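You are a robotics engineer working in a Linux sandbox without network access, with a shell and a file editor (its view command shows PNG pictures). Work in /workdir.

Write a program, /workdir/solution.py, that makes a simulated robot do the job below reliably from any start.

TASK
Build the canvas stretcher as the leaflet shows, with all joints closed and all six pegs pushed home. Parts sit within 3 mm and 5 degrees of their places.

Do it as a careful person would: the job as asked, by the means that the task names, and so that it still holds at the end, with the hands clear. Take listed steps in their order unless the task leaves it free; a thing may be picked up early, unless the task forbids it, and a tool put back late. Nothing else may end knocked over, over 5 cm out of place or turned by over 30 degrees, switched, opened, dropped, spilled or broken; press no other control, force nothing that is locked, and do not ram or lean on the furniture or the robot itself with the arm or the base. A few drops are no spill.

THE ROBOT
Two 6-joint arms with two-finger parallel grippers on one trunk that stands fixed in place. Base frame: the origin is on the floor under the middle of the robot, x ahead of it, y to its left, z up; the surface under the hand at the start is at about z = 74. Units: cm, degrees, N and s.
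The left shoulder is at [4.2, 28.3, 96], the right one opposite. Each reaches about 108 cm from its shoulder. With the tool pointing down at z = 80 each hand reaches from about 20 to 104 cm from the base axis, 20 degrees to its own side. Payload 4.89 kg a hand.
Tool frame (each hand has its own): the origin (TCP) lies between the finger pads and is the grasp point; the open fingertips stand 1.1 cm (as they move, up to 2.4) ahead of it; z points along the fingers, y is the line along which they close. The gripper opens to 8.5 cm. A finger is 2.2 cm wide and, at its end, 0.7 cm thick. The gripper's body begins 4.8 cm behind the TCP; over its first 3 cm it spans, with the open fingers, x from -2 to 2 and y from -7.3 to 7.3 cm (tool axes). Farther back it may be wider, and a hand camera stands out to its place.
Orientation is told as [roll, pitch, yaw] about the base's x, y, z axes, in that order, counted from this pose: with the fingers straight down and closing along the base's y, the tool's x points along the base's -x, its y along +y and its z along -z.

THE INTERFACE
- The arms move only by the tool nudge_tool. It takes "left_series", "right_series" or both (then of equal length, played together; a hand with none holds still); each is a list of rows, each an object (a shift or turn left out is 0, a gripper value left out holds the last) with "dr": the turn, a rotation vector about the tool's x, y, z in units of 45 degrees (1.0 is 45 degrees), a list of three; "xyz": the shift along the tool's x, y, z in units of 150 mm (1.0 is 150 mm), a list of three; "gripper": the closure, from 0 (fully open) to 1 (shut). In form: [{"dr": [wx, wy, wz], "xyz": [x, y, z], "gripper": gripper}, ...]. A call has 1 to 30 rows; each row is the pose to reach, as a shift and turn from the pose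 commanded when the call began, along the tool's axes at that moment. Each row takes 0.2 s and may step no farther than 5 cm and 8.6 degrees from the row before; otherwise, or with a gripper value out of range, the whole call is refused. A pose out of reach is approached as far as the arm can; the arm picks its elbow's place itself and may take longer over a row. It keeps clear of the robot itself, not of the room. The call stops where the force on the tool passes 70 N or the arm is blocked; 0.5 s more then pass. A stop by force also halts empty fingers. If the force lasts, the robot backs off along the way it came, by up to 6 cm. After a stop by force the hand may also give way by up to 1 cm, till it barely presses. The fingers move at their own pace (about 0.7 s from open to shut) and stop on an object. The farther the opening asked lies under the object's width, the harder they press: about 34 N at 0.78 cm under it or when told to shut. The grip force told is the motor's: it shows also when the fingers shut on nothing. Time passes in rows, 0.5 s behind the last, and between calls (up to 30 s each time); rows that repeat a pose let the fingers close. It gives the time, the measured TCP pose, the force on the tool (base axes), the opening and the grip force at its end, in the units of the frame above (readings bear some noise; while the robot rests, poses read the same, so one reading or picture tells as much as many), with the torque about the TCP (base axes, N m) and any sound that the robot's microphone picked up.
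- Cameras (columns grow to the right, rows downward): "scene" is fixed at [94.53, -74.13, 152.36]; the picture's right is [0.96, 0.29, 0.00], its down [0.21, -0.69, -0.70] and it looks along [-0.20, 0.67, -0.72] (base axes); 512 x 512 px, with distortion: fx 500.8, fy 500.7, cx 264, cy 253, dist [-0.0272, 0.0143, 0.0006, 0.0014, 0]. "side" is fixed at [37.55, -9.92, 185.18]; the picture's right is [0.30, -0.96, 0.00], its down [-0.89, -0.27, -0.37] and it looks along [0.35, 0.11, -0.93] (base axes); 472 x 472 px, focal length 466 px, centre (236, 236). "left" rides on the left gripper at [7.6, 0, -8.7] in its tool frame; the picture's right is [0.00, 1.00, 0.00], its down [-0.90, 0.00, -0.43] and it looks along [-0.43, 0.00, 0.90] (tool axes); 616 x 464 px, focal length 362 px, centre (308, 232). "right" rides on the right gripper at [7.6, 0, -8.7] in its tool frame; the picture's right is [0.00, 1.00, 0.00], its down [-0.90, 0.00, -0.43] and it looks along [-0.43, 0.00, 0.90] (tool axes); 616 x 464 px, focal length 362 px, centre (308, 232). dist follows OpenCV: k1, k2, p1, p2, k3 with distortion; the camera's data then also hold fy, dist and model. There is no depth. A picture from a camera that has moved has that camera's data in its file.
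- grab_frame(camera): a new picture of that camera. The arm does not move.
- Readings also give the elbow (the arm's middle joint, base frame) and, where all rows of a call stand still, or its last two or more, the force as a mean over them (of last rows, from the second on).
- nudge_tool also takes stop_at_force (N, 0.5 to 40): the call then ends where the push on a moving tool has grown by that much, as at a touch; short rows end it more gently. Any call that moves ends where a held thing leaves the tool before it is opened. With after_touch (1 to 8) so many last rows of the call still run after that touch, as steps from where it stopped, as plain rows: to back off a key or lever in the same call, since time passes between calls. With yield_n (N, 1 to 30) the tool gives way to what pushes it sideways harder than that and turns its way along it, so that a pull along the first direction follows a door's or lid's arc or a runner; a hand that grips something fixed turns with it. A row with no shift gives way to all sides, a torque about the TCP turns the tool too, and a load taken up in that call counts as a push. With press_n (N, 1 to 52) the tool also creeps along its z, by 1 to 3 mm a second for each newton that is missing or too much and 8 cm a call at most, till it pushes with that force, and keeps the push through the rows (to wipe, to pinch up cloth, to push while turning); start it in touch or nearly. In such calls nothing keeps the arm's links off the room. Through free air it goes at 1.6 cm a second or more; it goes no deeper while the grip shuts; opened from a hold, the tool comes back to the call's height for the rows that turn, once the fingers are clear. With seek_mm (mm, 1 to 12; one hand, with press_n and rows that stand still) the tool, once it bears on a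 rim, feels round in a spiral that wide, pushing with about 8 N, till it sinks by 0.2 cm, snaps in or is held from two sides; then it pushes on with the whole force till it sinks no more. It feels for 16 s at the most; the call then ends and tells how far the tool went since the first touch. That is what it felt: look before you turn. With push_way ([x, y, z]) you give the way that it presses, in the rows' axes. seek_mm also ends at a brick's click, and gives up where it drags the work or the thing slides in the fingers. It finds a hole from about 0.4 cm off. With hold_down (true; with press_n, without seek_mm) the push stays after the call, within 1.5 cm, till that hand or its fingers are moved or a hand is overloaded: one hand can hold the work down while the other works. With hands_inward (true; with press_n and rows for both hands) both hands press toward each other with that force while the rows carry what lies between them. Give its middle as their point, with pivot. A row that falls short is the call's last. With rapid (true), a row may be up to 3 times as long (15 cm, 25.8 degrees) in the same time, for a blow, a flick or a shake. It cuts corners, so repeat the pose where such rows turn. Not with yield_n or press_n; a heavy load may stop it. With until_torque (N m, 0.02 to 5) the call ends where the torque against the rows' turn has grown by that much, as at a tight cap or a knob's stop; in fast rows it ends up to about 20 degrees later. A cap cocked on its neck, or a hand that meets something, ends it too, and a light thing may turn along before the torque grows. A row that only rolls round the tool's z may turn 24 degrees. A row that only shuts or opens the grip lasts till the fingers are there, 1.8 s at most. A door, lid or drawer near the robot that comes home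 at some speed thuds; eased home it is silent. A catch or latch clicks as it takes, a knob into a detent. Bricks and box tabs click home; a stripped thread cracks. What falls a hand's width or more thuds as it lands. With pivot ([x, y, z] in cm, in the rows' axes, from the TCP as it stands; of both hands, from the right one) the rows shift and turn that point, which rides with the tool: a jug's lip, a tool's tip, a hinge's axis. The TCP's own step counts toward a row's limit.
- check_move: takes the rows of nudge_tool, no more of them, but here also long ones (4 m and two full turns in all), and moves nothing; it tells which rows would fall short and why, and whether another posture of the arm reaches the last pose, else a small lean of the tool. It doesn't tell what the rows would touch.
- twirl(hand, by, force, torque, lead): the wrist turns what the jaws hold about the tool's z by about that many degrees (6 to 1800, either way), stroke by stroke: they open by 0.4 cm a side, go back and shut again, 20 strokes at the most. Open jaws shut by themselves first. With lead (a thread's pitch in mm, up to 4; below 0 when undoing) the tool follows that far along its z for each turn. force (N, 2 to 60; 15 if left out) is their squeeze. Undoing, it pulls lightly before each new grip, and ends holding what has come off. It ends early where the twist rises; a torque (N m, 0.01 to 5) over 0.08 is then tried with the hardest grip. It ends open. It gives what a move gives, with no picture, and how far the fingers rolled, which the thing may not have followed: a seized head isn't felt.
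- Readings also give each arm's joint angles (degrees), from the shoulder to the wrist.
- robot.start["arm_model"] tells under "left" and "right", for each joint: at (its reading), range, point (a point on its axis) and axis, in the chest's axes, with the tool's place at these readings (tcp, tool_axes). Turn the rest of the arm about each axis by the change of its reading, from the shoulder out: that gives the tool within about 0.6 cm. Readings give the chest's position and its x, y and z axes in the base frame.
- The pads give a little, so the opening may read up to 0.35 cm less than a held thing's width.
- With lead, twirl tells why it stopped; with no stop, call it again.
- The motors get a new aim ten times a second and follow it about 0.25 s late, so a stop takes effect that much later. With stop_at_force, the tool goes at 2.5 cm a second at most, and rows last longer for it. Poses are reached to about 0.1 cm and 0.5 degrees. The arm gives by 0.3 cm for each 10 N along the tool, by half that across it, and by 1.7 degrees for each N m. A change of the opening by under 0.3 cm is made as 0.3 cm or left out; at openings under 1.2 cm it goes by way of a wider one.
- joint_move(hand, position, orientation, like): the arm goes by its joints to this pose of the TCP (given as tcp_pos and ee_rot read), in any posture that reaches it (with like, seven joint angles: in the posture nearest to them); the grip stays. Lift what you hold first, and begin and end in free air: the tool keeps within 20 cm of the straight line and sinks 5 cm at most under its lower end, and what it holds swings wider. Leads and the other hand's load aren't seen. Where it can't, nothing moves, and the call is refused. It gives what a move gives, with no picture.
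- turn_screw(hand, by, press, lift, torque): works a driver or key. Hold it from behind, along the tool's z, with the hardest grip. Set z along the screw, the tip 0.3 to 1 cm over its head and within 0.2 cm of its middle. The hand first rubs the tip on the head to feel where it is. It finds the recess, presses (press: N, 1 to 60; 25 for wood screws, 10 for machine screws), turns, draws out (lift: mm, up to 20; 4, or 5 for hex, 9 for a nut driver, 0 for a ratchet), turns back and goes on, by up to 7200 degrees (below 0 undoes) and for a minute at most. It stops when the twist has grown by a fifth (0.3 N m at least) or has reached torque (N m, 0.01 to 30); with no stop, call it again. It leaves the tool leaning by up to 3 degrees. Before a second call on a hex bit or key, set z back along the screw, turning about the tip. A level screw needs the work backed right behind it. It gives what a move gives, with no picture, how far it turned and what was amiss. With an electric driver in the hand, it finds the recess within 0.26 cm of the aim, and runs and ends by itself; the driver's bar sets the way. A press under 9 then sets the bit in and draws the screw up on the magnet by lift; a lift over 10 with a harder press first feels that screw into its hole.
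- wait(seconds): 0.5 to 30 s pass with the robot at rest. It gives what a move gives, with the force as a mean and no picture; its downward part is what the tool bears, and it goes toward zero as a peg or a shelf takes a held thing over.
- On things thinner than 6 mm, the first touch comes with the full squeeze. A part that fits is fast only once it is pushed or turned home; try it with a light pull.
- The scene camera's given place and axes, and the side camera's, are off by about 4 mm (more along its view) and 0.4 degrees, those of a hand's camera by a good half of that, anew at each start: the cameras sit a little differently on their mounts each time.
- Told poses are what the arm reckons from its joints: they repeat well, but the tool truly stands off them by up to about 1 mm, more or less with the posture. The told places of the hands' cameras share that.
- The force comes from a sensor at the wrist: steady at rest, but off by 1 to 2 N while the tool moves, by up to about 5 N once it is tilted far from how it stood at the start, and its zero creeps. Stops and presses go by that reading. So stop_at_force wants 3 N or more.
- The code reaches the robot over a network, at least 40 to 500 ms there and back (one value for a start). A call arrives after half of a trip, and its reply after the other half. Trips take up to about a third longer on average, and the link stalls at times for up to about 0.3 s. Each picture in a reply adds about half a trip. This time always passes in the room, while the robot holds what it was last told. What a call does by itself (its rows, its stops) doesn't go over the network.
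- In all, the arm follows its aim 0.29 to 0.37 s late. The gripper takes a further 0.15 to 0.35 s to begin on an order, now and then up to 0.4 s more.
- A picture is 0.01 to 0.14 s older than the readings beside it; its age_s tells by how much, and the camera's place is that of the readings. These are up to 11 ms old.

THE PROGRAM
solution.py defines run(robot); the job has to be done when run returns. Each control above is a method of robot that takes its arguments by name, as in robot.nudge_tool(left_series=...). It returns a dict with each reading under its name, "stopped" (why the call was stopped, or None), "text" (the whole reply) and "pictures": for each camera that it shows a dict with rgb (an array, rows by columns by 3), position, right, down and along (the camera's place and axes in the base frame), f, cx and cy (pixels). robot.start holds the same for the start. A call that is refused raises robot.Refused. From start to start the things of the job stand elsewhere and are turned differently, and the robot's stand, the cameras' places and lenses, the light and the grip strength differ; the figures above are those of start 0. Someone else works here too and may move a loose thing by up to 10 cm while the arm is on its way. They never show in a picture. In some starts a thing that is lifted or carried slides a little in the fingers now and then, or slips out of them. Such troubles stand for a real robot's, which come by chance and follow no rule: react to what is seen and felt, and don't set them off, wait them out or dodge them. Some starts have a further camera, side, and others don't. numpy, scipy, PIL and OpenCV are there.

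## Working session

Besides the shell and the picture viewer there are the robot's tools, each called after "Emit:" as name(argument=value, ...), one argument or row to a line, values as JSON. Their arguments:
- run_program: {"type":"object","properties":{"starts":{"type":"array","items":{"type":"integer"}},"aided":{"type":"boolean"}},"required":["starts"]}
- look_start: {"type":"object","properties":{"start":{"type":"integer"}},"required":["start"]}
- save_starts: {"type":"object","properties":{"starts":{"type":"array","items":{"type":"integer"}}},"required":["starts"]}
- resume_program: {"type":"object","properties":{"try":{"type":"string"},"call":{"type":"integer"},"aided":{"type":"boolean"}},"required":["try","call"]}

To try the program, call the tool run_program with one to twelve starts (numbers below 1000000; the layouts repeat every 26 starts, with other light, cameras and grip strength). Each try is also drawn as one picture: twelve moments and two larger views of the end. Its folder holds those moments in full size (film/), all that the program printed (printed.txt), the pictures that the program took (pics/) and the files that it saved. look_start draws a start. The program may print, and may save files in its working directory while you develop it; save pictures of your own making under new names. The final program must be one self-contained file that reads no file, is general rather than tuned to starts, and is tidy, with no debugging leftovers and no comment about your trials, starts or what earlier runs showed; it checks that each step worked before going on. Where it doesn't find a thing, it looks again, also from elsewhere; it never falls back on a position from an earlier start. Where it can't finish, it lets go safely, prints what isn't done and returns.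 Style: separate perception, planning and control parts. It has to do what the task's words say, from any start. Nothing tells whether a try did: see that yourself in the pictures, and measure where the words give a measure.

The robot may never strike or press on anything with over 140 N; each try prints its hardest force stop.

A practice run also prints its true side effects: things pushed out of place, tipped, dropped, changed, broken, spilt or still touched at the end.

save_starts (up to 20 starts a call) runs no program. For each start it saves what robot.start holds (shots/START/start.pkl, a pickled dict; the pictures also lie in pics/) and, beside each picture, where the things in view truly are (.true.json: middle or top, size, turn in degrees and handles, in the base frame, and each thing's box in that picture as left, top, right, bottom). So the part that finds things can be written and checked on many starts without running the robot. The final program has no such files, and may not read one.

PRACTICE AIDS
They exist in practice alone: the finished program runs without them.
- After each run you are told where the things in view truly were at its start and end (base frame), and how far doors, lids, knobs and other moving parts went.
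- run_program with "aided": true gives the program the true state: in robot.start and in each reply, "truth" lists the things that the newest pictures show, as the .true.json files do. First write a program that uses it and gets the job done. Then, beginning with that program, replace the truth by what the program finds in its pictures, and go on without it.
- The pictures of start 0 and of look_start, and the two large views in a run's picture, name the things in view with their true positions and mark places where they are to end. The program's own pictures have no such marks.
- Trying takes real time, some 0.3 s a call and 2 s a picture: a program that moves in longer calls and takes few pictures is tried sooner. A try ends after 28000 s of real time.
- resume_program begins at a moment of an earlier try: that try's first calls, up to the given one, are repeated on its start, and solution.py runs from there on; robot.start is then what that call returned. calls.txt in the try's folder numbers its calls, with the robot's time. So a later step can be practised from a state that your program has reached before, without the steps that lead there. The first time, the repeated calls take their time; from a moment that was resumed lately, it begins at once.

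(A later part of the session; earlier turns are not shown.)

```bash
cd /workdir; cat src/20_view.py src/25_search.py
```

```text
# ======================================================================================
# Perception: pictures, and models fitted to their edges
# ======================================================================================

def white_balance(rgb):
    """Channel gains that make the bright, nearly grey parts of a picture (table, wall) grey."""
    pixels = cv2.blur(rgb.astype(np.float32), (5, 5)).reshape(-1, 3) + 1
    usable = pixels[pixels.max(1) < 252] if (pixels.max(1) < 252).any() else pixels
    grey = np.median(usable[usable[:, 1] >= np.percentile(usable[:, 1], 65)], axis=0)
    return (grey[1] / grey).astype(np.float32)


def told_camera_pose(picture):
    left, _, right = np.linalg.svd(np.c_[picture["right"], picture["down"], picture["along"]])
    return make_pose(picture["position"], left @ right)


class View:
    """One picture with its camera. A hand camera comes with its Mount, tool pose and opening."""

    def __init__(self, picture, gains, mount=None, tool=None, opening=None):
        self.rgb = picture["rgb"].astype(np.float32) * gains
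        self.told = told_camera_pose(picture) if mount is None else tool @ mount.told
        self.mount, self.tool = mount, tool
        self.focal = np.array([picture["f"], picture.get("fy") or picture["f"]], float)
        self.centre = np.array([picture["cx"], picture["cy"]], float) - 0.5
        self.dist = None if picture.get("dist") is None else np.array(picture["dist"], float)
        self.size = np.array(self.rgb.shape[1::-1])
        red, green, blue = np.moveaxis(self.rgb, 2, 0)
        soft = np.log(cv2.GaussianBlur(self.rgb, (0, 0), 0.7) + 4)
        redness, yellowness = soft[..., 0] - soft[..., 1], soft[..., 1] - soft[..., 2]
        ruddy = redness - 0.5 * np.maximum(yellowness, 0)
        self.channels = {"warm": red - blue, "light": np.ascontiguousarray(green), "ruddy": 100 * ruddy}
        self.wood = (soft[..., 0] > np.log(30)) & (yellowness > 0.17) & (redness > 0.05) & (redness < 0.8 * yellowness)
        self.brown = (soft[..., 0] > np.log(20)) & (ruddy > 0.09) & ~self.wood
        self.open = np.ones(self.rgb.shape[:2], np.uint8)
        if mount is not None:
            self._mask_fingers(opening)

    @property
    def pose(self):
        return self.told if self.mount is None else self.told @ self.mount.correction

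    def _mask_fingers(self, opening):
        for half, y0, y1, z0, z1 in finger_boxes(opening):
            for side in (-1, 1):
                corners = np.array(list(itertools.product((-half, half), (side * y0, side * y1), (z0, z1))))
                pixels = np.clip(self.project(carry(self.tool, corners)), -3000, 3000).astype(np.int32)
                cv2.fillConvexPoly(self.open, cv2.convexHull(pixels), 0)
        margin = 7 if self.mount.calibrated else 25
        self.open = cv2.erode(self.open, np.ones((margin, margin), np.uint8))

    def project(self, points, pose=None):
        pose = self.pose if pose is None else pose
        local = (np.asarray(points, float) - pose[:3, 3]) @ pose[:3, :3]
        flat = local[..., :2] / np.maximum(local[..., 2:], 0.5)
        if self.dist is not None:
            k1, k2, p1, p2, k3 = self.dist
            x, y = np.moveaxis(np.clip(flat, -1.2, 1.2), -1, 0)
            r2 = x * x + y * y
            gain = 1 + r2 * (k1 + r2 * (k2 + r2 * k3))
            flat = np.stack([x * gain + 2 * p1 * x * y + p2 * (r2 + 2 * x * x),
                             y * gain + 2 * p2 * x * y + p1 * (r2 + 2 * y * y)], -1)
        return flat * self.focal + self.centre

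    def rays(self, pixels):
        """Directions through pixels, scaled to unit depth."""
        flat = (np.asarray(pixels, float).reshape(-1, 2) - self.centre) / self.focal
        if self.dist is not None:
            flat = cv2.undistortPoints(flat[:, None], np.eye(3), self.dist)[:, 0]
        return np.c_[flat, np.ones(len(flat))] @ self.pose[:3, :3].T

    def on_plane(self, pixels, height):
        rays, origin = self.rays(pixels), self.pose[:3, 3]
        return origin + rays * ((height - origin[2]) / np.minimum(rays[:, 2], -1e-3))[:, None]

    def depth(self, points):
        return (np.asarray(points, float) - self.pose[:3, 3]) @ self.pose[:3, 2]

    def sample(self, image, pixels, border=cv2.BORDER_REPLICATE):
        pixels = np.asarray(pixels, np.float32)
        grid = pixels if pixels.ndim == 3 else pixels.reshape(-1, 1, 2)
        if grid.size == 0:
            return np.zeros(pixels.shape[:-1], np.float32)
        values = cv2.remap(image.astype(np.float32, copy=False), grid, None, cv2.INTER_LINEAR, borderMode=border)
        return values.reshape(pixels.shape[:-1] + image.shape[2:])

    def shows(self, pixels):
        """Which pixels are inside the picture and not covered by the fingers."""
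        index = np.round(np.clip(pixels, -1, self.size)).astype(int)
        inside = np.all((index >= 1) & (index < self.size - 1), axis=-1)
        index = np.clip(index, 0, self.size - 1)
        return inside & (self.open[index[..., 1], index[..., 0]] > 0)

    def unhidden(self, points, things):
        """Which points are in sight, with none of the things in front of them."""
        origin = self.pose[:3, 3]
        seen = self.shows(self.project(points)) & (self.depth(points) > 2)
        limit = 1 - 0.1 / np.linalg.norm(points - origin, axis=1)
        for thing in things:
            seen &= thing.ray_entry(origin, points - origin) > limit
        return seen


class Mount:
    """Where a hand camera sits: as the robot tells it, and the measured correction to that."""

    def __init__(self, told):
        self.told = told
        self.correction = np.eye(4)
        self.calibrated = False


def image_normals(view, points, tangents, outwards):
    """Pixels of edge points and the unit normals there that point off the body."""
    pixels = view.project(points)
    along = unit(view.project(points + 0.05 * tangents) - pixels)
    normals = np.c_[along[:, 1], -along[:, 0]]
    sign = np.sum(normals * (view.project(points + 0.05 * outwards) - pixels), axis=1)
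    return pixels, normals * np.where(sign < 0, -1, 1)[:, None]


def box_outline(view, thing, others, sharp=False):
    """A bar's outline where no wood lies beside it, or the rim of the rack's top.

    `sharp` leaves out the shaded lower edges and the bevelled tips of tenons.
    """
    points, tangents, first, second = np.moveaxis(thing.shape.edges, 1, 0)
    axes, origin = thing.pose[:3, :3], view.pose[:3, 3]
    sight = unit(carry(inverse(thing.pose), origin) - points)
    a, b = np.sum(sight * first, 1), np.sum(sight * second, 1)
    keep = (points[:, 2] > -1e-6) if thing.shape is RACK else (a > 0) != (b > 0)
    if sharp and thing.shape is not RACK:
        keep &= (np.maximum(first @ axes[2], second @ axes[2]) > 0.5) & (np.abs(tangents @ axes[2]) < 0.7)
        keep &= (np.abs(points[:, 0]) < TENON_TIP - 0.3) | (thing.shape is LONG)
    outwards = np.where((a > 0)[:, None], first * np.abs(b)[:, None] + second * a[:, None],
                        second * np.abs(a)[:, None] + first * b[:, None])
    if thing.shape is RACK:
        outwards = (first + second) * (1, 1, 0)
    points, world = points[keep], carry(thing.pose, points[keep])
    pixels, normals = image_normals(view, world, tangents[keep] @ axes.T, unit(outwards[keep]) @ axes.T)
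    keep = view.unhidden(world, [thing] + others)
    if thing.shape is not RACK:
        for offset in (1.5, 4.0):
            rays = view.rays(pixels + offset * normals)
            for other in [thing] + [o for o in others if o.shape is not RACK]:
                keep &= np.isinf(other.ray_entry(origin, rays))
    return points[keep], pixels[keep], normals[keep]


def hole_outline(view, thing, others):
    """The rims of a thing's holes, with normals that point into the hole."""
    ring = circle(1.0, 0.0, 12)
    points = np.concatenate([hole[:3] + hole[3] * ring for hole in thing.shape.holes])
    radial = np.tile(ring, (len(thing.shape.holes), 1)) @ thing.pose[:3, :3].T
    world = carry(thing.pose, points)
    pixels, normals = image_normals(view, world, np.cross(thing.pose[:3, 2], radial), -radial)
    keep = view.unhidden(world, [thing] + others)
    return points[keep], pixels[keep], normals[keep]


PEG_HEAD_RINGS = np.r_[circle(0.5, PEG_LENGTH, 48), circle(PEG_RADIUS, PEG_LENGTH - 0.15, 48),
                       circle(PEG_RADIUS, PEG_LENGTH - PEG_HEAD, 48)]
PEG_SHANK_RINGS = np.r_[circle(SHANK_RADIUS, PEG_LENGTH - PEG_HEAD, 48), circle(SHANK_RADIUS, 0.3, 48),
                        circle(0.24, 0.0, 48)]


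def peg_hulls(view, pose):
    """The convex outlines of head and shank, each as (model points, pixels), counterclockwise."""
    hulls = []
    for rings in (PEG_HEAD_RINGS, PEG_SHANK_RINGS):
        pixels = view.project(carry(pose, rings))
        order = ConvexHull(pixels, qhull_options="QJ").vertices
        hulls.append((rings[order], pixels[order]))
    return hulls


def peg_outline(view, thing, others):
    """A peg's outline: those of head and shank, less what lies within the other."""
    hulls, rows = peg_hulls(view, thing.pose), []
    for (model, pixels), (_, neighbour) in zip(hulls, hulls[::-1]):
        model, pixels = np.r_[model, model[:1]], np.r_[pixels, pixels[:1]]
        arc = np.r_[0, np.cumsum(np.linalg.norm(np.diff(pixels, axis=0), axis=1))]
        at = (np.arange(28) + 0.5) * arc[-1] / 28
        index = np.clip(np.searchsorted(arc, at) - 1, 0, len(arc) - 2)
        share = ((at - arc[index]) / np.maximum(arc[index + 1] - arc[index], 1e-9))[:, None]
        points = model[index] * (1 - share) + model[index + 1] * share
        along = unit(pixels[index + 1] - pixels[index])
        normals = np.c_[along[:, 1], -along[:, 0]]
        at = view.project(carry(thing.pose, points))
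        clear = np.array([cv2.pointPolygonTest(neighbour.astype(np.float32), tuple(p), True) < -1.0
                          for p in at + 1.5 * normals])
        clear &= view.unhidden(carry(thing.pose, points), others)
        rows.append((points[clear], at[clear], normals[clear]))
    return tuple(np.concatenate(column) for column in zip(*rows))


def find_edges(view, channel, pixels, normals, radius, least):
    """Along each normal, the place where the channel falls most steeply, and whether it is clear."""
    steps = np.arange(-np.ceil(radius) - 2, np.ceil(radius) + 2.01, 0.5)
    lines = pixels[:, None] + steps[None, :, None] * normals[:, None]
    side = normals[:, None, ::-1] * (0.8, -0.8)
    profile = sum(view.sample(view.channels[channel], lines + k * side) for k in (-1, 0, 1)) / 3
    fall = -2 * ndimage.gaussian_filter1d(profile, 1.6, axis=1, order=1, mode="nearest")
    usable = view.shows(lines) & (np.abs(steps) <= radius)
    peaks = usable & (fall >= np.roll(fall, 1, 1)) & (fall > np.roll(fall, -1, 1)) & (fall > least)
    best = np.argmax(np.where(peaks, fall * (1 - 0.5 * (steps / radius) ** 2), -1), axis=1)
    best = np.clip(best, 1, len(steps) - 2)
    rows = np.arange(len(pixels))
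    before, at, after = (fall[rows, best + k] for k in (-1, 0, 1))
    offset = steps[best] + 0.25 * (before - after) / np.minimum(before - 2 * at + after, -1e-6)
    found = pixels + np.clip(offset, -radius - 1, radius + 1)[:, None] * normals
    return found, peaks[rows, best] & view.shows(found + 2 * normals) & view.shows(found - 2 * normals)


def match_edges(view, thing, others, reach):
    """Pairs model edge points with picture edges within `reach` cm.

    Returns model points, normals, matched pixels, weights, and how many points were tried.
    """
    scale = view.focal[0] / max(view.depth(thing.middle), 8.0)
    radius = float(np.clip(reach * scale, 1.5, 40))
    if thing.shape is PEG:
        sets = [(peg_outline(view, thing, others), "ruddy", radius, 1.5, 1.0)]
    else:
        channel = "light" if thing.shape is RACK else "warm"
        sets = [(box_outline(view, thing, others, reach <= 0.4), channel, radius, 4.0, 0.5 if thing.shape is RACK else 1.0)]
        if reach <= 0.4 and scale > 6:
            sets.append((hole_outline(view, thing, others), "light", min(radius, 0.3 * scale), 6.0, 1.5))
    rows, tried = [(np.zeros((0, 3)), np.zeros((0, 2)), np.zeros((0, 2)), np.zeros(0))], 0
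    for (points, pixels, normals), channel, within, least, weight in sets:
        if len(points):
            found, good = find_edges(view, channel, pixels, normals, within, least)
            rows.append((points[good], normals[good], found[good], np.full(good.sum(), weight)))
            tried += len(points)
    return (*(np.concatenate(column) for column in zip(*rows)), tried)


def robust_solve(residuals, weights, values, spread, floor, rounds=4):
    """Gauss-Newton with Cauchy weights and a zero-mean prior of the given spread on the values."""
    values = values.copy()
    for _ in range(rounds):
        base = residuals(values)
        slopes = np.stack([(residuals(values + 1e-3 * e) - base) / 1e-3 for e in np.eye(len(values))], 1)
        scale = max(1.5 * np.median(np.abs(base)), floor)
        weight = weights / (1 + (base / (1.5 * scale)) ** 2) / (3 * scale) ** 2
        normal = slopes.T @ (weight[:, None] * slopes) + np.diag(1 / spread ** 2)
        values -= np.linalg.solve(normal, slopes.T @ (weight * base) + values / spread ** 2)
    return values


ON_LEVEL = np.array([3.0, 3.0, 0.003, 0.01, 0.01, 20.0])
ONLY_ACROSS = np.array([0.003, 3.0, 0.003, 0.01, 0.01, 20.0])
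ONLY_SHIFTED = np.array([1.0, 1.0, 0.003, 0.01, 0.01, 0.2])
ANY_POSE = np.array([3.0, 3.0, 1.0, 15.0, 5.0, 20.0])
COARSE, FINE = (1.5, 0.8, 0.4, 0.2, 0.1), (0.4, 0.2, 0.1)


def fit_thing(thing, views, others=(), spread=ON_LEVEL, reaches=FINE, riders=()):
    """Fits a thing's pose to its edges in the views, and to those of things that ride with it.

    `spread` tells how freely it may shift along and turn about its own axes. Returns the fitted
    Thing, the share of its visible edge points that lie on picture edges, and their number.
    """
    start, twist = thing.pose, np.zeros(6)
    others = [o for o in others if o is not thing and o not in riders]
    members = [(member.shape, inverse(start) @ member.pose) for member in (thing, *riders)]
    hits = tried = 0
    for reach in reaches:
        group = [Thing(shape, start @ from_twist(twist) @ place) for shape, place in members]
        matches = [(view, place, match_edges(view, member, others + [m for m in group if m is not member], reach))
                   for view in views for member, (_, place) in zip(group, members)]
        tried = sum(match[4] for _, _, match in matches)
        weights = np.concatenate([match[3] for _, _, match in matches])
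        if len(weights) < 6:
            return group[0], 0.0, 0

        def residuals(values):
            pose = start @ from_twist(values)
            return np.concatenate([np.sum((view.project(carry(pose @ place, points)) - found) * normals, axis=1)
                                   for view, place, (points, normals, found, _, _) in matches])
< truncated lines 284-335 >
...), view.shows(pixels) & (view.depth(points) > 5)

    def stencil(self, radius, yaw):
        """The cells round a middle one, in the axes of a thing turned by yaw against the grid."""
        steps = np.arange(-int(radius / self.cell), int(radius / self.cell) + 1) * self.cell
        x, y = np.meshgrid(steps, steps)
        return np.stack([x, y, np.zeros_like(x)], -1) @ turn(UP, yaw)

    def pose_at(self, index, height, yaw):
        x, y, _ = self.points.reshape(-1, 3)[index]
        return flat_pose(x, y, height, heading(self.frame[:3, 0]) + yaw)


def correlate(image, kernel):
    return cv2.filter2D(image.astype(np.float32), -1, kernel.astype(np.float32), borderType=cv2.BORDER_CONSTANT)


def find_rack(view):
    """The best match in a view for a light plate with six holes on a dark ground, and its score."""
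    plan = Plan(np.eye(4), (0, 115), (-105, 105), 0.45)
    light, shown = plan.draw(view, np.log(view.channels["light"] + 8), RACK_Z)
    best = (-1.0, None)
    for yaw in range(0, 180, 6):
        x, y, _ = np.moveaxis(plan.stencil(11.5, yaw), -1, 0)
        outside = np.maximum(np.abs(x) - 8.0, np.abs(y) - 4.5)
        to_hole = np.min([np.hypot(x - hole[0], y - hole[1]) for hole in RACK.holes], axis=0)
        plate, holes = (outside < -0.4) & (to_hole > 1.0), to_hole < 0.45
        ground = (outside > 0.9) & (outside < 2.2)
        mean = correlate(light, plate / plate.sum())
        spread = np.sqrt(np.maximum(correlate(light ** 2, plate / plate.sum()) - mean ** 2, 0))
        score = np.minimum(mean - correlate(light, ground / ground.sum()),
                           1.5 * (mean - correlate(light, holes / holes.sum()))) - 2 * spread
        score[correlate(shown, plate / plate.sum()) < 0.97] = -1
        index = int(np.argmax(score))
        if score.flat[index] > best[0]:
            best = (float(score.flat[index]), Thing(RACK, plan.pose_at(index, RACK_Z, yaw)))
    return best


def track_rack(rack, views, others):
    """The rack fitted anew, searched for nearby if it is no longer where it was."""
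    views = sorted(views, key=lambda view: np.linalg.norm(view.pose[:3, 3] - rack.middle))[:3]
    fits = [fit_thing(rack, views, others, reaches=COARSE)]
    for score, found in map(find_rack, views) if fits[0][1] < 0.5 else ():
        if score > 0.15 and np.linalg.norm(found.middle - rack.middle) < 15:
            fits.append(fit_thing(Thing(RACK, facing(found, rack.pose[:3, 0])), views, reaches=COARSE))
    best, share, _ = max(fits, key=lambda fit: fit[1])
    return laid_flat(best) if share > 0.3 else rack


def toward_board(rack, view):
    """The rack's pose with its y pointing along the dark board."""
    def darkness(pose):
        pixels = view.project(carry(pose, [(x, y, -1.7) for x in range(-12, 13, 2) for y in range(9, 20)]))
        shown = view.shows(pixels)
        return -np.median(view.sample(view.channels["light"], pixels[shown])) if shown.any() else -255.0
    return max((rack.pose, rack.pose @ flat_pose(0, 0, 0, 180)), key=darkness)


def vote(plan, views, masks, height, blind=None):
    """For each cell, the share of the views showing it whose mask is set there, and their number."""
    total, count = np.zeros(plan.points.shape[:2]), np.zeros(plan.points.shape[:2])
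    for i, (view, mask) in enumerate(zip(views, masks)):
        values, shown = plan.draw(view, mask, height)
        if blind is not None:
            shown &= plan.draw(view, blind[i], height)[0] < 0.5
        total += values * shown
        count += shown
    return total / np.maximum(count, 1), count


def dark_spots(view):
    """How much darker each pixel is than the wood round it."""
    light = np.log(view.channels["light"] + 8)
    return np.clip(cv2.morphologyEx(light, cv2.MORPH_BLACKHAT, np.ones((13, 13), np.uint8)), 0, 0.7)


def find_bars(views, board):
    """Rough places of the two long and three short bars, each with a score near 1 for a clear find."""
    plan = Plan(board.pose, (-36, 36), (-64, 64), 0.3)
    top = BOARD_Z + BAR_THICK - 0.2
    share, count = vote(plan, views, [v.wood for v in views], top, [v.brown for v in views])
    wood = np.where(count > 0, np.clip(4 * share - 2.6, -1, 1), 0)
    dark, _ = vote(plan, views, [dark_spots(v) for v in views], top)
    allowed = board.distance(plan.points) < 9.0
    bars = []
    for shape, number in ((LONG, 2), (SHORT, 3)):
        kernels = []
        for yaw in range(0, 180, 3):
            cells = plan.stencil(16.5, yaw)
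            away = shape.distance(cells)
            inside, border = away < -0.1, (away > 0.3) & (away < 1.1)
            holes = np.min([np.linalg.norm(cells[..., :2] - h[:2], axis=-1) for h in shape.holes], axis=0) < 0.4
            kernels.append((yaw, inside / inside.sum(), border / border.sum(), holes / holes.sum()))
        for _ in range(number):
            best = (-np.inf, None)
            for yaw, inside, border, holes in kernels:
                score = (correlate(wood, inside) - 0.5 * correlate(wood > 0, border)
                         + 0.4 * correlate(dark * (wood != 0), holes))
                index = int(np.argmax(np.where(allowed, score, -np.inf)))
                if score.flat[index] > best[0]:
                    best = (float(score.flat[index]), Thing(shape, plan.pose_at(index, BAR_Z, yaw)))
            bars.append(best)
            wood[best[1].distance(plan.points * (1, 1, 0) + BAR_Z * UP) < 0.25] = 0
    return bars


def laid_flat(thing):
    """The rack or a bar as it would lie flat on the board."""
    height = RACK_Z if thing.shape is RACK else BAR_Z
    return Thing(thing.shape, flat_pose(*thing.middle[:2], height, heading(thing.pose[:3, 0])))


def fit_loose_bar(bar, views, others, board):
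    """Fits a bar as lying flat, unless it is seen to lean over the board's edge or to lie on something."""
    flat = fit_thing(laid_flat(bar), views, others, ON_LEVEL, COARSE)
    x, y, _ = np.abs(carry(inverse(board.pose), flat[0].middle))
    at_edge = x > BOARD_WIDTH / 2 - 1.0 or y > BOARD_LENGTH / 2 - 1.0
    if flat[1] > (0.9 if at_edge else 0.75):
        return flat
    twists = ([(0, 0, -0.3, roll, 0, 0) for roll in (-20, 20)] + [(0, 0, -BOARD_THICK, 0, 0, 0)] if at_edge
              else [(0, 0, 1.0, 0, pitch, 0) for pitch in (-5, 5)] + [(0, 0, BAR_THICK, 0, 0, 0)])
    starts = [bar.pose] + [laid_flat(bar).pose @ from_twist(np.array(twist)) for twist in twists]
    fits = [fit_thing(Thing(bar.shape, start), views, others, ANY_POSE, COARSE) for start in starts]
    for fit in sorted(fits, key=lambda fit: -fit[1]):
        twist = to_twist(inverse(laid_flat(fit[0]).pose) @ fit[0].pose)
        askew = abs(twist[2]) > 0.3 or abs(twist[3]) > 8 or abs(twist[4]) > 1.5
        sunk = carry(fit[0].pose, bar.shape.corners)[:, 2].min() < (TABLE_Z if at_edge else BOARD_Z) - 0.5
        if not sunk and fit[1] > flat[1] + (0.1 if at_edge else 0.2):
            return fit if askew else flat
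    return flat


PEG_SLICES = [PEG_HEAD_RINGS[::4], np.r_[circle(SHANK_RADIUS, 1.6, 8), circle(SHANK_RADIUS, 0.9, 8)],
              np.r_[circle(SHANK_RADIUS, 0.9, 8), circle(SHANK_RADIUS, 0.3, 8), circle(0.24, 0.0, 8)]]


class Patch:
    """The part of a view round one peg-coloured spot."""

    def __init__(self, view, point, solids, pegs):
        self.view = view
        half = int(3.4 * view.focal[0] / view.depth(point))
        self.corner = np.round(view.project(point)).astype(int) - half
        pixels = np.stack(np.meshgrid(*[np.arange(2 * half + 1)] * 2), -1) + self.corner
        self.usable = view.shows(pixels)
        self.behind = np.full(self.usable.shape, np.inf)
        for thing in solids:
            if thing.distance(point) < 6:
                entry = thing.ray_entry(view.pose[:3, 3], view.rays(pixels))
                self.behind = np.minimum(self.behind, entry.reshape(self.usable.shape))
        for peg in pegs:
            if np.linalg.norm(peg.middle - point) < 9:
                self.usable &= ~ndimage.binary_dilation(self.render(peg.pose), iterations=2)
        labels, _ = ndimage.label((view.sample(view.brown, pixels) > 0.5) & self.usable)
        near = labels[np.linalg.norm(pixels - self.corner - half, axis=-1) < 0.25 * half]
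        self.spot = np.isin(labels, near[near > 0])

    def render(self, pose):
        picture = np.zeros(self.usable.shape, bool)
        for rings in PEG_SLICES:
            points, layer = carry(pose, rings), np.zeros(self.usable.shape, np.uint8)
            pixels = np.clip(16 * (self.view.project(points) - self.corner), -1e5, 1e5).astype(np.int32)
            cv2.fillConvexPoly(layer, cv2.convexHull(pixels), 1, shift=4)
            picture |= (layer > 0) & (self.behind > self.view.depth(points.mean(0)) - 0.35)
        return picture & self.usable

    def compare(self, pose):
        """The overlap of a peg at this pose with the spot, and the level shift that centres it."""
        picture = self.render(pose)
        if not picture.any():
            return 0.0, np.zeros(3)
        middles = [np.argwhere(mask).mean(0)[::-1] + self.corner for mask in (self.spot, picture)]
        seen, drawn = self.view.on_plane(middles, carry(pose, (0, 0, 2.0))[2])
        return self.overlap(picture), seen - drawn

    def overlap(self, picture):
        return (picture & self.spot).sum() / max((picture | self.spot).sum(), 1)

    def cover(self, pose, shifts, taken):
        """For each level shift of a peg, how much of the spot it adds to `taken`, less what it gets wrong."""
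        gain = np.where(taken | ~self.usable, 0.0, np.where(self.spot, 1.0, -1.5))
        middle = carry(pose, (0, 0, 2.0))
        offsets = self.view.project(middle + shifts) - self.view.project(middle)
        scores = correlate(gain, self.render(pose)) / self.spot.sum()
        return self.view.sample(scores, offsets + len(gain) // 2, cv2.BORDER_CONSTANT)


def peg_guesses(point, solids):
    """The ways a peg may rest near a place: on its tip, on its head, on its side, or in a hole."""
    floors = {round(top_at(point + 0.9 * level(yaw), solids), 1) for yaw in range(0, 360, 60)}
    for floor in floors:
        place = point * (1, 1, 0) + floor * UP
        yield peg_pose(place + (PEG_LENGTH - PEG_HEAD / 2) * UP, UP)
        yield peg_pose(place + PEG_HEAD / 2 * UP, -UP)
        for yaw in range(0, 360, 20):
            yield peg_pose(place + PEG_RADIUS * UP + 0.4 * level(yaw), level(yaw))
    for hole in (hole for thing in solids if thing.shape in (RACK, LONG) for hole in thing.holes):
        if np.linalg.norm((hole - point)[:2]) < 1.2:
            for proud in (0.0, 0.5, 1.0):
                yield peg_pose(hole + (proud + PEG_HEAD / 2) * UP, UP)


def match_pair(patches, guesses):
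    """The two pegs that together best match a spot, and their overlap with it."""
    shifts = Plan(np.eye(4), (-2.4, 2.5), (-2.4, 2.5), 0.12).points.reshape(-1, 3)

    def ranked(taken):
        scores = [sum(patch.cover(pose, shifts, mask) for patch, mask in zip(patches, taken)) for pose in guesses]
        order = np.argsort([-score.max() for score in scores])
        return [shifted(guesses[i], shifts[np.argmax(scores[i])]) for i in order]

    def beside(pose):
        others = ranked([patch.render(pose) for patch in patches])
        apart = (p for p in others if np.linalg.norm(Thing(PEG, p).head - Thing(PEG, pose).head) > 1.1)
        return next(apart, others[0])

    def overlap(pair):
        return float(np.mean([patch.overlap(patch.render(pair[0]) | patch.render(pair[1])) for patch in patches]))

    seconds = [beside(first) for first in ranked([np.zeros_like(patch.spot) for patch in patches])[:4]]
    pair = max(((beside(second), second) for second in seconds), key=overlap)
    return overlap(pair), [Thing(PEG, pose) for pose in pair]


def match_pegs(point, views, solids, pegs):
    """The resting peg, or two that touch, that best match the peg-coloured spot at a point, and the overlap."""
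    views = [v for v in views if v.unhidden(point[None], solids)[0]]
    patches = [Patch(v, point, solids, pegs) for v in sorted(views, key=lambda v: v.depth(point))[:4]]
    patches = [patch for patch in patches if patch.spot.sum() > 12]
    guesses, best = list(peg_guesses(point, solids)), (0.0, [])
    for pose in guesses if patches else ():
        for _ in range(2):
            pose = shifted(pose, np.median([patch.compare(pose)[1] for patch in patches], axis=0))
        overlap = float(np.mean([patch.compare(pose)[0] for patch in patches]))
        if overlap > best[0]:
            best = (overlap, [Thing(PEG, pose)])
    if 0 < best[0] < 0.65 and np.median([p.render(best[1][0].pose).sum() / p.spot.sum() for p in patches]) < 0.75:
        pair = match_pair(patches, guesses)
        best = pair if pair[0] > best[0] + 0.12 else best
    return best


def fit_peg(peg, views, others):
    """Fits a peg as it was guessed to rest, unless two or more pictures show it leaning."""
    lying = abs(peg.pose[2, 2]) < 0.5
    spread = (2.0, 0.003, 2.0, 0.01, 20.0, 0.01) if lying else (2.0, 2.0, 0.003, 0.01, 0.01, 0.01)
    resting = fit_thing(peg, views, others, spread, (0.3, 0.15, 0.1))
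    if len(views) < 2 or resting[1] > 0.85:
        return resting
    free = fit_thing(resting[0], views, others, (1.0, 1.0, 1.0, 20.0, 20.0, 0.01), (0.4, 0.3, 0.15, 0.1))
    return free if free[1] > resting[1] + 0.1 else resting


def fit_held_peg(peg, view):
    """Fits a peg between the finger pads, where it can only have shifted and turned along them."""
    axis, closing = peg.pose[:3, 2], view.tool[:3, 1]
    side = unit(np.cross(closing, axis))
    start = Thing(PEG, make_pose(peg.pose[:3, 3], np.c_[side, np.cross(axis, side), axis]))
    return fit_thing(start, [view], (), (0.3, 0.05, 0.05, 0.3, 3.0, 0.01), (0.4, 0.2, 0.1))[0]


def find_pegs(views, board, solids):
    """Up to six pegs, from the places where the views agree on peg colour."""
    plan = Plan(board.pose, (-30, 32), (-64, 60), 0.25)
    seeds = []
    for height in np.arange(TABLE_Z + 0.6, RACK_Z + 2.5, 0.55):
        share, count = vote(plan, views, [v.brown for v in views], height)
        strength = cv2.GaussianBlur(share * count / (count + 0.5), (0, 0), 1.8)
        for row, column in np.argwhere((strength == ndimage.maximum_filter(strength, 7)) & (strength > 0.3)):
            seeds.append((strength[row, column], plan.points[row, column] * (1, 1, 0) + height * UP))
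    found, tried = [], []
    for _, seed in sorted(seeds, key=lambda seed: -seed[0]):
        pegs = [peg for _, peg in found]
        if len(tried) < 14 and all(np.linalg.norm((seed - place)[:2]) > 1.2 for place in tried):
            tried.append(seed)
            overlap, matched = match_pegs(seed, views, solids, pegs)
            found += [(overlap, peg) for peg in matched
                      if overlap > 0.45 and all(np.linalg.norm(peg.head - other.head) > 1.0 for other in pegs)]
    return [peg for _, peg in sorted(found, key=lambda pair: -pair[0])[:6]]
```

```bash
cd /workdir; grep -n -E "park|Looking|bring|take|put_down|Stopped|inspect" runs/018_start19/printed.txt | cut -c1-200 | head -60; for s in 4 9 10 11 12 14 15 21; do echo == $s; grep -E "Looking again|nudge_peg|real time" runs/018_start$s/printed.txt | cut -c1-160; done
```

```text
14:  63   < inspect #29 right peg [[ 85.35 -13.53  76.3 ] axis [-0.  0.  1.]] err [ 0.05 -0.03  0.  ] tilt 0
15:  75   < take #29 right w 1.34 open 3.0 cost 0.0 at [ 85.4  -13.5   79.18] yaw -75 lean 0 F [-0.5  0.3  0.6]
18:  90   < inspect #32 right peg [[ 83.14 -17.83  76.3 ] axis [-0.  0.  1.]] err [ 0.04 -0.03  0.  ] tilt 0
19:  99   < take #32 right w 1.34 open 3.0 cost 0.0 at [ 83.13 -17.84  79.22] yaw 15 lean 0 F [0.1 0.4 0.3]
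22: 114   < inspect #35 right peg [[ 91.22 -13.71  76.3 ] axis [-0.  0.  1.]] err [ 0.02 -0.01  0.  ] tilt 0
23: 118   < take #35 right w 1.34 open 3.0 cost 0.1 at [ 91.26 -13.69  79.13] yaw -75 lean 0 F [-0.6  0.4  0.7]
26: 133   < inspect #38 right peg [[ 75.12 -42.16  76.35] axis [0.02 0.01 1.  ]] err [ 0.02 -0.06  0.05] tilt 0
27: 142   < take #38 right w 1.34 open 3.0 cost 0.2 at [ 75.24 -42.09  79.2 ] yaw -150 lean 1 F [-0.5  0.3  0.9]
30: 158   < inspect #41 right peg [[ 73.51 -33.84  76.3 ] axis [ 0. -0.  1.]] err [ 0.01 -0.04  0.  ] tilt 0
31: 163   < take #41 right w 1.34 open 3.0 cost 0.0 at [ 73.45 -33.86  79.18] yaw -225 lean 0 F [-0.2  0.   0.7]
34: 178   < inspect #44 right peg [[ 97.13 -33.1   76.39] axis [0.02 0.1  1.  ]] err [ 0.03 -0.1   0.09] tilt 4
35: 190   < take #44 right w 1.41 open 3.0 cost 4.3 at [ 96.85 -32.86  79.38] yaw -0 lean 12 F [0.5 0.  0.4]
37: 201 > park long bar[88.73 -0.73 75.80 yaw 147.78]
38: 203   < inspect #46 right long bar [88.75 -0.73 75.80 yaw 147.61] err [ 0.05 -0.03  0.  ] tilt 0
39: 208   < take #46 right w 3.39 open 5.4 cost 2.0 at [88.26 -0.4  77.74] yaw -32 lean 15 F [ 0.6 -0.7  0.5]
40: 214   < put_down #46 [88.98 2.44 75.80 yaw -179.93]
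42: 214   > bring long bar[89.04 -25.03 75.80 yaw 0.06]
43: 217     < inspect #47 right long bar [89.04 -25.02 75.80 yaw 0.07] err [ 0.04 -0.02  0.  ] tilt 0
44: 223     < take #47 right w 3.39 open 5.4 cost 1.9 at [ 86.04 -25.01  77.48] yaw 0 lean 0 F [-0.6  0.1  0.1]
45: 229     < put_down #47 [82.37 -28.84 75.80 yaw 0.07]
47: 232   < inspect #48 right long bar [82.35 -28.82 75.80 yaw 0.07] err [ 0.05 -0.02  0.  ] tilt 0
48: 245   < take #49 right w 3.39 open 5.4 cost 2.8 at [ 78.29 -28.74  77.53] yaw -0 lean 1 F [-0.1  0.5  0. ]
51: 251 > bring short bar[103.02 27.08 75.80 yaw 93.30]
52: 254   < inspect #51 left short bar [102.99 27.12 75.80 yaw 93.16] err [-0.11  0.02 -0.  ] tilt 0
53:Looking again: the grip on a short bar failed
64: 284 > bring short bar[103.30 27.09 75.80 yaw 93.30]
65: 287   < inspect #62 left short bar [103.29 27.11 75.80 yaw 93.27] err [-0.11  0.01 -0.  ] tilt 0
66:Looking again: the grip on a short bar failed
77: 323 > bring short bar[104.06 27.12 75.80 yaw 93.06]
78: 326   < inspect #73 left short bar [104.08 27.13 75.80 yaw 92.94] err [-0.12  0.03 -0.  ] tilt 0
79:Looking again: the grip on a short bar failed
90: 355 > bring short bar[104.41 27.11 75.80 yaw 92.75]
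91: 358   < inspect #84 left short bar [104.41 27.14 75.80 yaw 92.49] err [-0.09  0.04 -0.  ] tilt 0
92:Looking again: the grip on a short bar failed
103: 386 > bring short bar[104.58 27.11 75.80 yaw 93.28]
104: 389   < inspect #95 left short bar [104.59 27.10 75.80 yaw 93.03] err [-0.11 -0.   -0.  ] tilt 0
105:Looking again: the grip on a short bar failed
116: 417 > bring short bar[105.35 27.09 75.74 yaw 92.48 p 1.1 r 26.6]
117: 417   > park short bar[105.35 27.09 75.74 yaw 92.48 p 1.1 r 26.6]
119:Looking again: a short bar is in the way and cannot be moved
130: 441 > bring short bar[105.37 27.09 75.67 yaw 92.37 p 1.1 r 25.9]
131: 441   > park short bar[105.37 27.09 75.67 yaw 92.37 p 1.1 r 25.9]
133:Looking again: a short bar is in the way and cannot be moved
144: 465 > bring short bar[105.24 27.06 75.88 yaw 92.60 p 1.0 r 26.2]
145: 465   > park short bar[105.24 27.06 75.88 yaw 92.60 p 1.0 r 26.2]
147:Looking again: a short bar is in the way and cannot be moved
158: 489 > bring short bar[105.34 27.08 75.71 yaw 92.45 p 0.8 r 25.7]
159: 489   > park short bar[105.34 27.08 75.71 yaw 92.45 p 0.8 r 25.7]
161:Looking again: a short bar is in the way and cannot be moved
172: 513 > bring short bar[105.33 27.08 75.74 yaw 92.43 p 0.9 r 25.6]
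173: 513   > park short bar[105.33 27.08 75.74 yaw 92.43 p 0.9 r 25.6]
175:Looking again: a short bar is in the way and cannot be moved
186: 537 > bring short bar[105.32 27.07 75.81 yaw 92.52 p 1.0 r 26.2]
187: 537   > park short bar[105.32 27.07 75.81 yaw 92.52 p 1.0 r 26.2]
189:Looking again: a short bar is in the way and cannot be moved
200: 561 > bring short bar[105.39 27.11 75.64 yaw 92.07 p 0.2 r 25.8]
201: 561   > park short bar[105.39 27.11 75.64 yaw 92.07 p 0.2 r 25.8]
203:Looking again: a short bar is in the way and cannot be moved
205:Stopped: the work makes no headway. Not done: 3 short bars to join, the second long bar to join, 6 pegs to push home.
== 4
 673 real time 1342 pictures 107 {'pic': 88, 'move': 1189} cpu 48 MB 235
== 9
 719 real time 1306 pictures 112 {'pic': 60, 'move': 1174} cpu 54 MB 235
== 10
Looking again: things are not where they were
Looking again: the grip on a long bar failed
 933 real time 1667 pictures 149 {'pic': 117, 'move': 1454} cpu 79 MB 208
== 11
Looking again: the right hand lost what it held
Looking again: the right hand lost what it held
Looking again: the fingers met something on their way to a short bar
 868 real time 1546 pictures 147 {'pic': 90, 'move': 1365} cpu 87 MB 235
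== 12
Looking again: the right hand lost what it held
Looking again: the right hand lost what it held
Looking again: the right hand lost what it held
 822 real time 1526 pictures 140 {'pic': 103, 'move': 1321} cpu 83 MB 235
== 14
 644 real time 1249 pictures 104 {'pic': 60, 'move': 1134} cpu 50 MB 235
== 15
 657 real time 1287 pictures 102 {'pic': 72, 'move': 1154} cpu 49 MB 235
== 21
 799 real time 1378 pictures 120 {'pic': 67, 'move': 1240} cpu 55 MB 235
```

```bash
cd /workdir; ls runs/018_start19 | head -20; sed -n 250,264p runs/018_start19/calls.txt | cut -c1-260; sed -n 51,66p runs/018_start19/printed.txt | cut -c1-220; for s in 10 11 12; do echo == $s; grep -B3 -A1 -E "Looking again" runs/018_start$s/printed.txt | cut -c1-200; done
```

```text
calls.txt
film
film.png
pics
printed.txt
snap_1.pkl
snap_10.pkl
snap_100.pkl
snap_101.pkl
snap_102.pkl
snap_103.pkl
snap_104.pkl
snap_105.pkl
snap_106.pkl
snap_107.pkl
snap_108.pkl
snap_109.pkl
snap_11.pkl
snap_110.pkl
snap_111.pkl
250 450.3 s nudge_tool
251 450.3 s grab_frame
252 457.0 s nudge_tool
253 461.4 s nudge_tool
254 461.5 s grab_frame
255 464.6 s nudge_tool
256 466.1 s nudge_tool
257 468.7 s nudge_tool
258 469.8 s nudge_tool
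259 470.8 s nudge_tool
260 472.9 s nudge_tool
261 474.5 s nudge_tool
262 477.0 s nudge_tool
263 478.5 s nudge_tool
264 484.5 s nudge_tool
 251 > bring short bar[103.02 27.08 75.80 yaw 93.30]
 254   < inspect #51 left short bar [102.99 27.12 75.80 yaw 93.16] err [-0.11  0.02 -0.  ] tilt 0
Looking again: the grip on a short bar failed
 260 > recover 
 263 > survey 
 284 < survey #61 
          peg rack[88.98 -38.04 76.60 yaw 0.06]
          long bar[88.93 2.40 75.80 yaw -0.16]
          long bar[82.37 -31.81 75.80 yaw 0.06]
          short bar[78.94 29.07 75.80 yaw 89.92]
          short bar[103.30 27.09 75.80 yaw 93.30]
          short bar[90.89 32.17 75.80 yaw 100.39]
          [ 83.1 -35.5  76.4]/0 [ 89.  -40.6  76.4]/0 [ 89.  -35.5  76.4]/0 [ 95.1 -35.5  76.4]/0 [ 95.1 -40.5  76.4]/0 [ 83.  -40.5  76.4]/0
 284 > bring short bar[103.30 27.09 75.80 yaw 93.30]
 287   < inspect #62 left short bar [103.29 27.11 75.80 yaw 93.27] err [-0.11  0.01 -0.  ] tilt 0
Looking again: the grip on a short bar failed
== 10
 310 > seat_first [39.13 -73.02 75.80 yaw -44.89][37.07 -75.00 75.80 yaw -44.79]
 312   < inspect #54 right long bar [39.12 -72.94 75.80 yaw -44.88] err [-0.08  0.06 -0.  ] tilt 0
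 321   < take #55 right w 3.38 open 5.4 cost 5.1 at [ 30.96 -64.85  77.5 ] yaw -45 lean 0 F [-0.2  1.1 -0.2]
Looking again: things are not where they were
 329 > recover 
--
 644     < take #106 right w 3.38 open 5.4 cost 1.0 at [ 48.43 -63.87  77.56] yaw -136 lean 0 F [-0.3  1.   2.2]
 647 > join_second 
 652   < review #108 A [0.14 1.80 75.80 yaw 0.03] rack [32.66 -79.48 76.60 yaw -44.74] gaps {0: 0.022, -1: 0.049, 1: 0.045} tips [-0.15, -0.11, -0.11] B [[-0.03, -0.03, -0.03], [4.65, 4.68, 4.71]]
Looking again: the grip on a long bar failed
 662 > recover 
== 11
  63   < inspect #29 right peg [[ 84.81 -19.1   76.3 ] axis [-0.  0.  1.]] err [ 0.01 -0.    0.  ] tilt 0
  72   < take #29 right w 1.37 open 3.0 cost 0.0 at [ 84.84 -19.09  79.16] yaw -90 lean 0 F [ 0.  -0.1  0.2]
  73   · right {} stopped in row 4 (righ dF [ 0.4 -0.3  0.1] miss [-0.01  -0.01  -0.027] w 0.23 
Looking again: the right hand lost what it held
  73 > recover 
--
 324   < inspect #67 right short bar [76.00 2.59 75.80 yaw -0.07] err [ 0.   -0.01  0.  ] tilt 0
 328   < take #67 right w 3.4 open 5.4 cost 1.0 at [76.05  2.62 77.47] yaw 0 lean 0 F [-0.4 -0.4  0.3]
 330   · right {} stopped in row 15 (rig dF [0.  0.  0.7] miss [-1.227  2.296  0.04 ] w 2.23 
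Looking again: the right hand lost what it held
 330 > recover 
--
 354 > bring short bar[82.91 -11.21 75.80 yaw 114.84]
 356   < inspect #78 right short bar [82.89 -11.24 75.80 yaw 114.85] err [-0.01 -0.04  0.  ] tilt 0
 359   · right {'stop_at_force': 8} stopped in row 8 (righ dF [-0.2 -0.4  1.4] miss [0.061 0.022 1.22 ] w 5.44 
Looking again: the fingers met something on their way to a short bar
 359 > recover 
== 12
 234   < inspect #47 right long bar [85.03 -23.07 75.80 yaw 156.25] err [0.03 0.03 0.  ] tilt 0
 246   < take #47 right w 3.4 open 4.4 cost 2.2 at [ 85.07 -23.13  77.52] yaw -24 lean 0 F [-0.5  0.4  0. ]
 248   · right {} stopped in row 4 (righ dF [ 0.1 -0.8  0.7] miss [  3.247 -25.9     0.11 ] w 2.19 
Looking again: the right hand lost what it held
 248 > recover 
--
 335   < inspect #63 right short bar [87.30 8.72 75.80 yaw 88.92] err [-0.    0.02 -0.  ] tilt 0
 339   < take #63 right w 3.4 open 4.4 cost 4.2 at [87.25  7.6  77.75] yaw 89 lean 30 F [0.2 0.1 0.6]
 344   · right {'stop_at_force': 10} stopped in row 11 (rig dF [0.  0.1 1.2] miss [-0.001  0.009  1.922] w 2.19 
Looking again: the right hand lost what it held
 344 > recover 
--
 517   < inspect #95 right long bar [81.03 9.49 75.80 yaw 90.18] err [ 0.03 -0.01 -0.  ] tilt 0
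 526   < take #95 right w 3.4 open 5.4 cost 2.4 at [81.11  4.99 77.49] yaw -270 lean 0 F [ 0.3  0.  -0.2]
 527   · right {} stopped in row 5 (righ dF [ 0.   0.  -0.2] miss [-0.04   0.01   0.086] w 2.19 
Looking again: the right hand lost what it held
 527 > recover 
```

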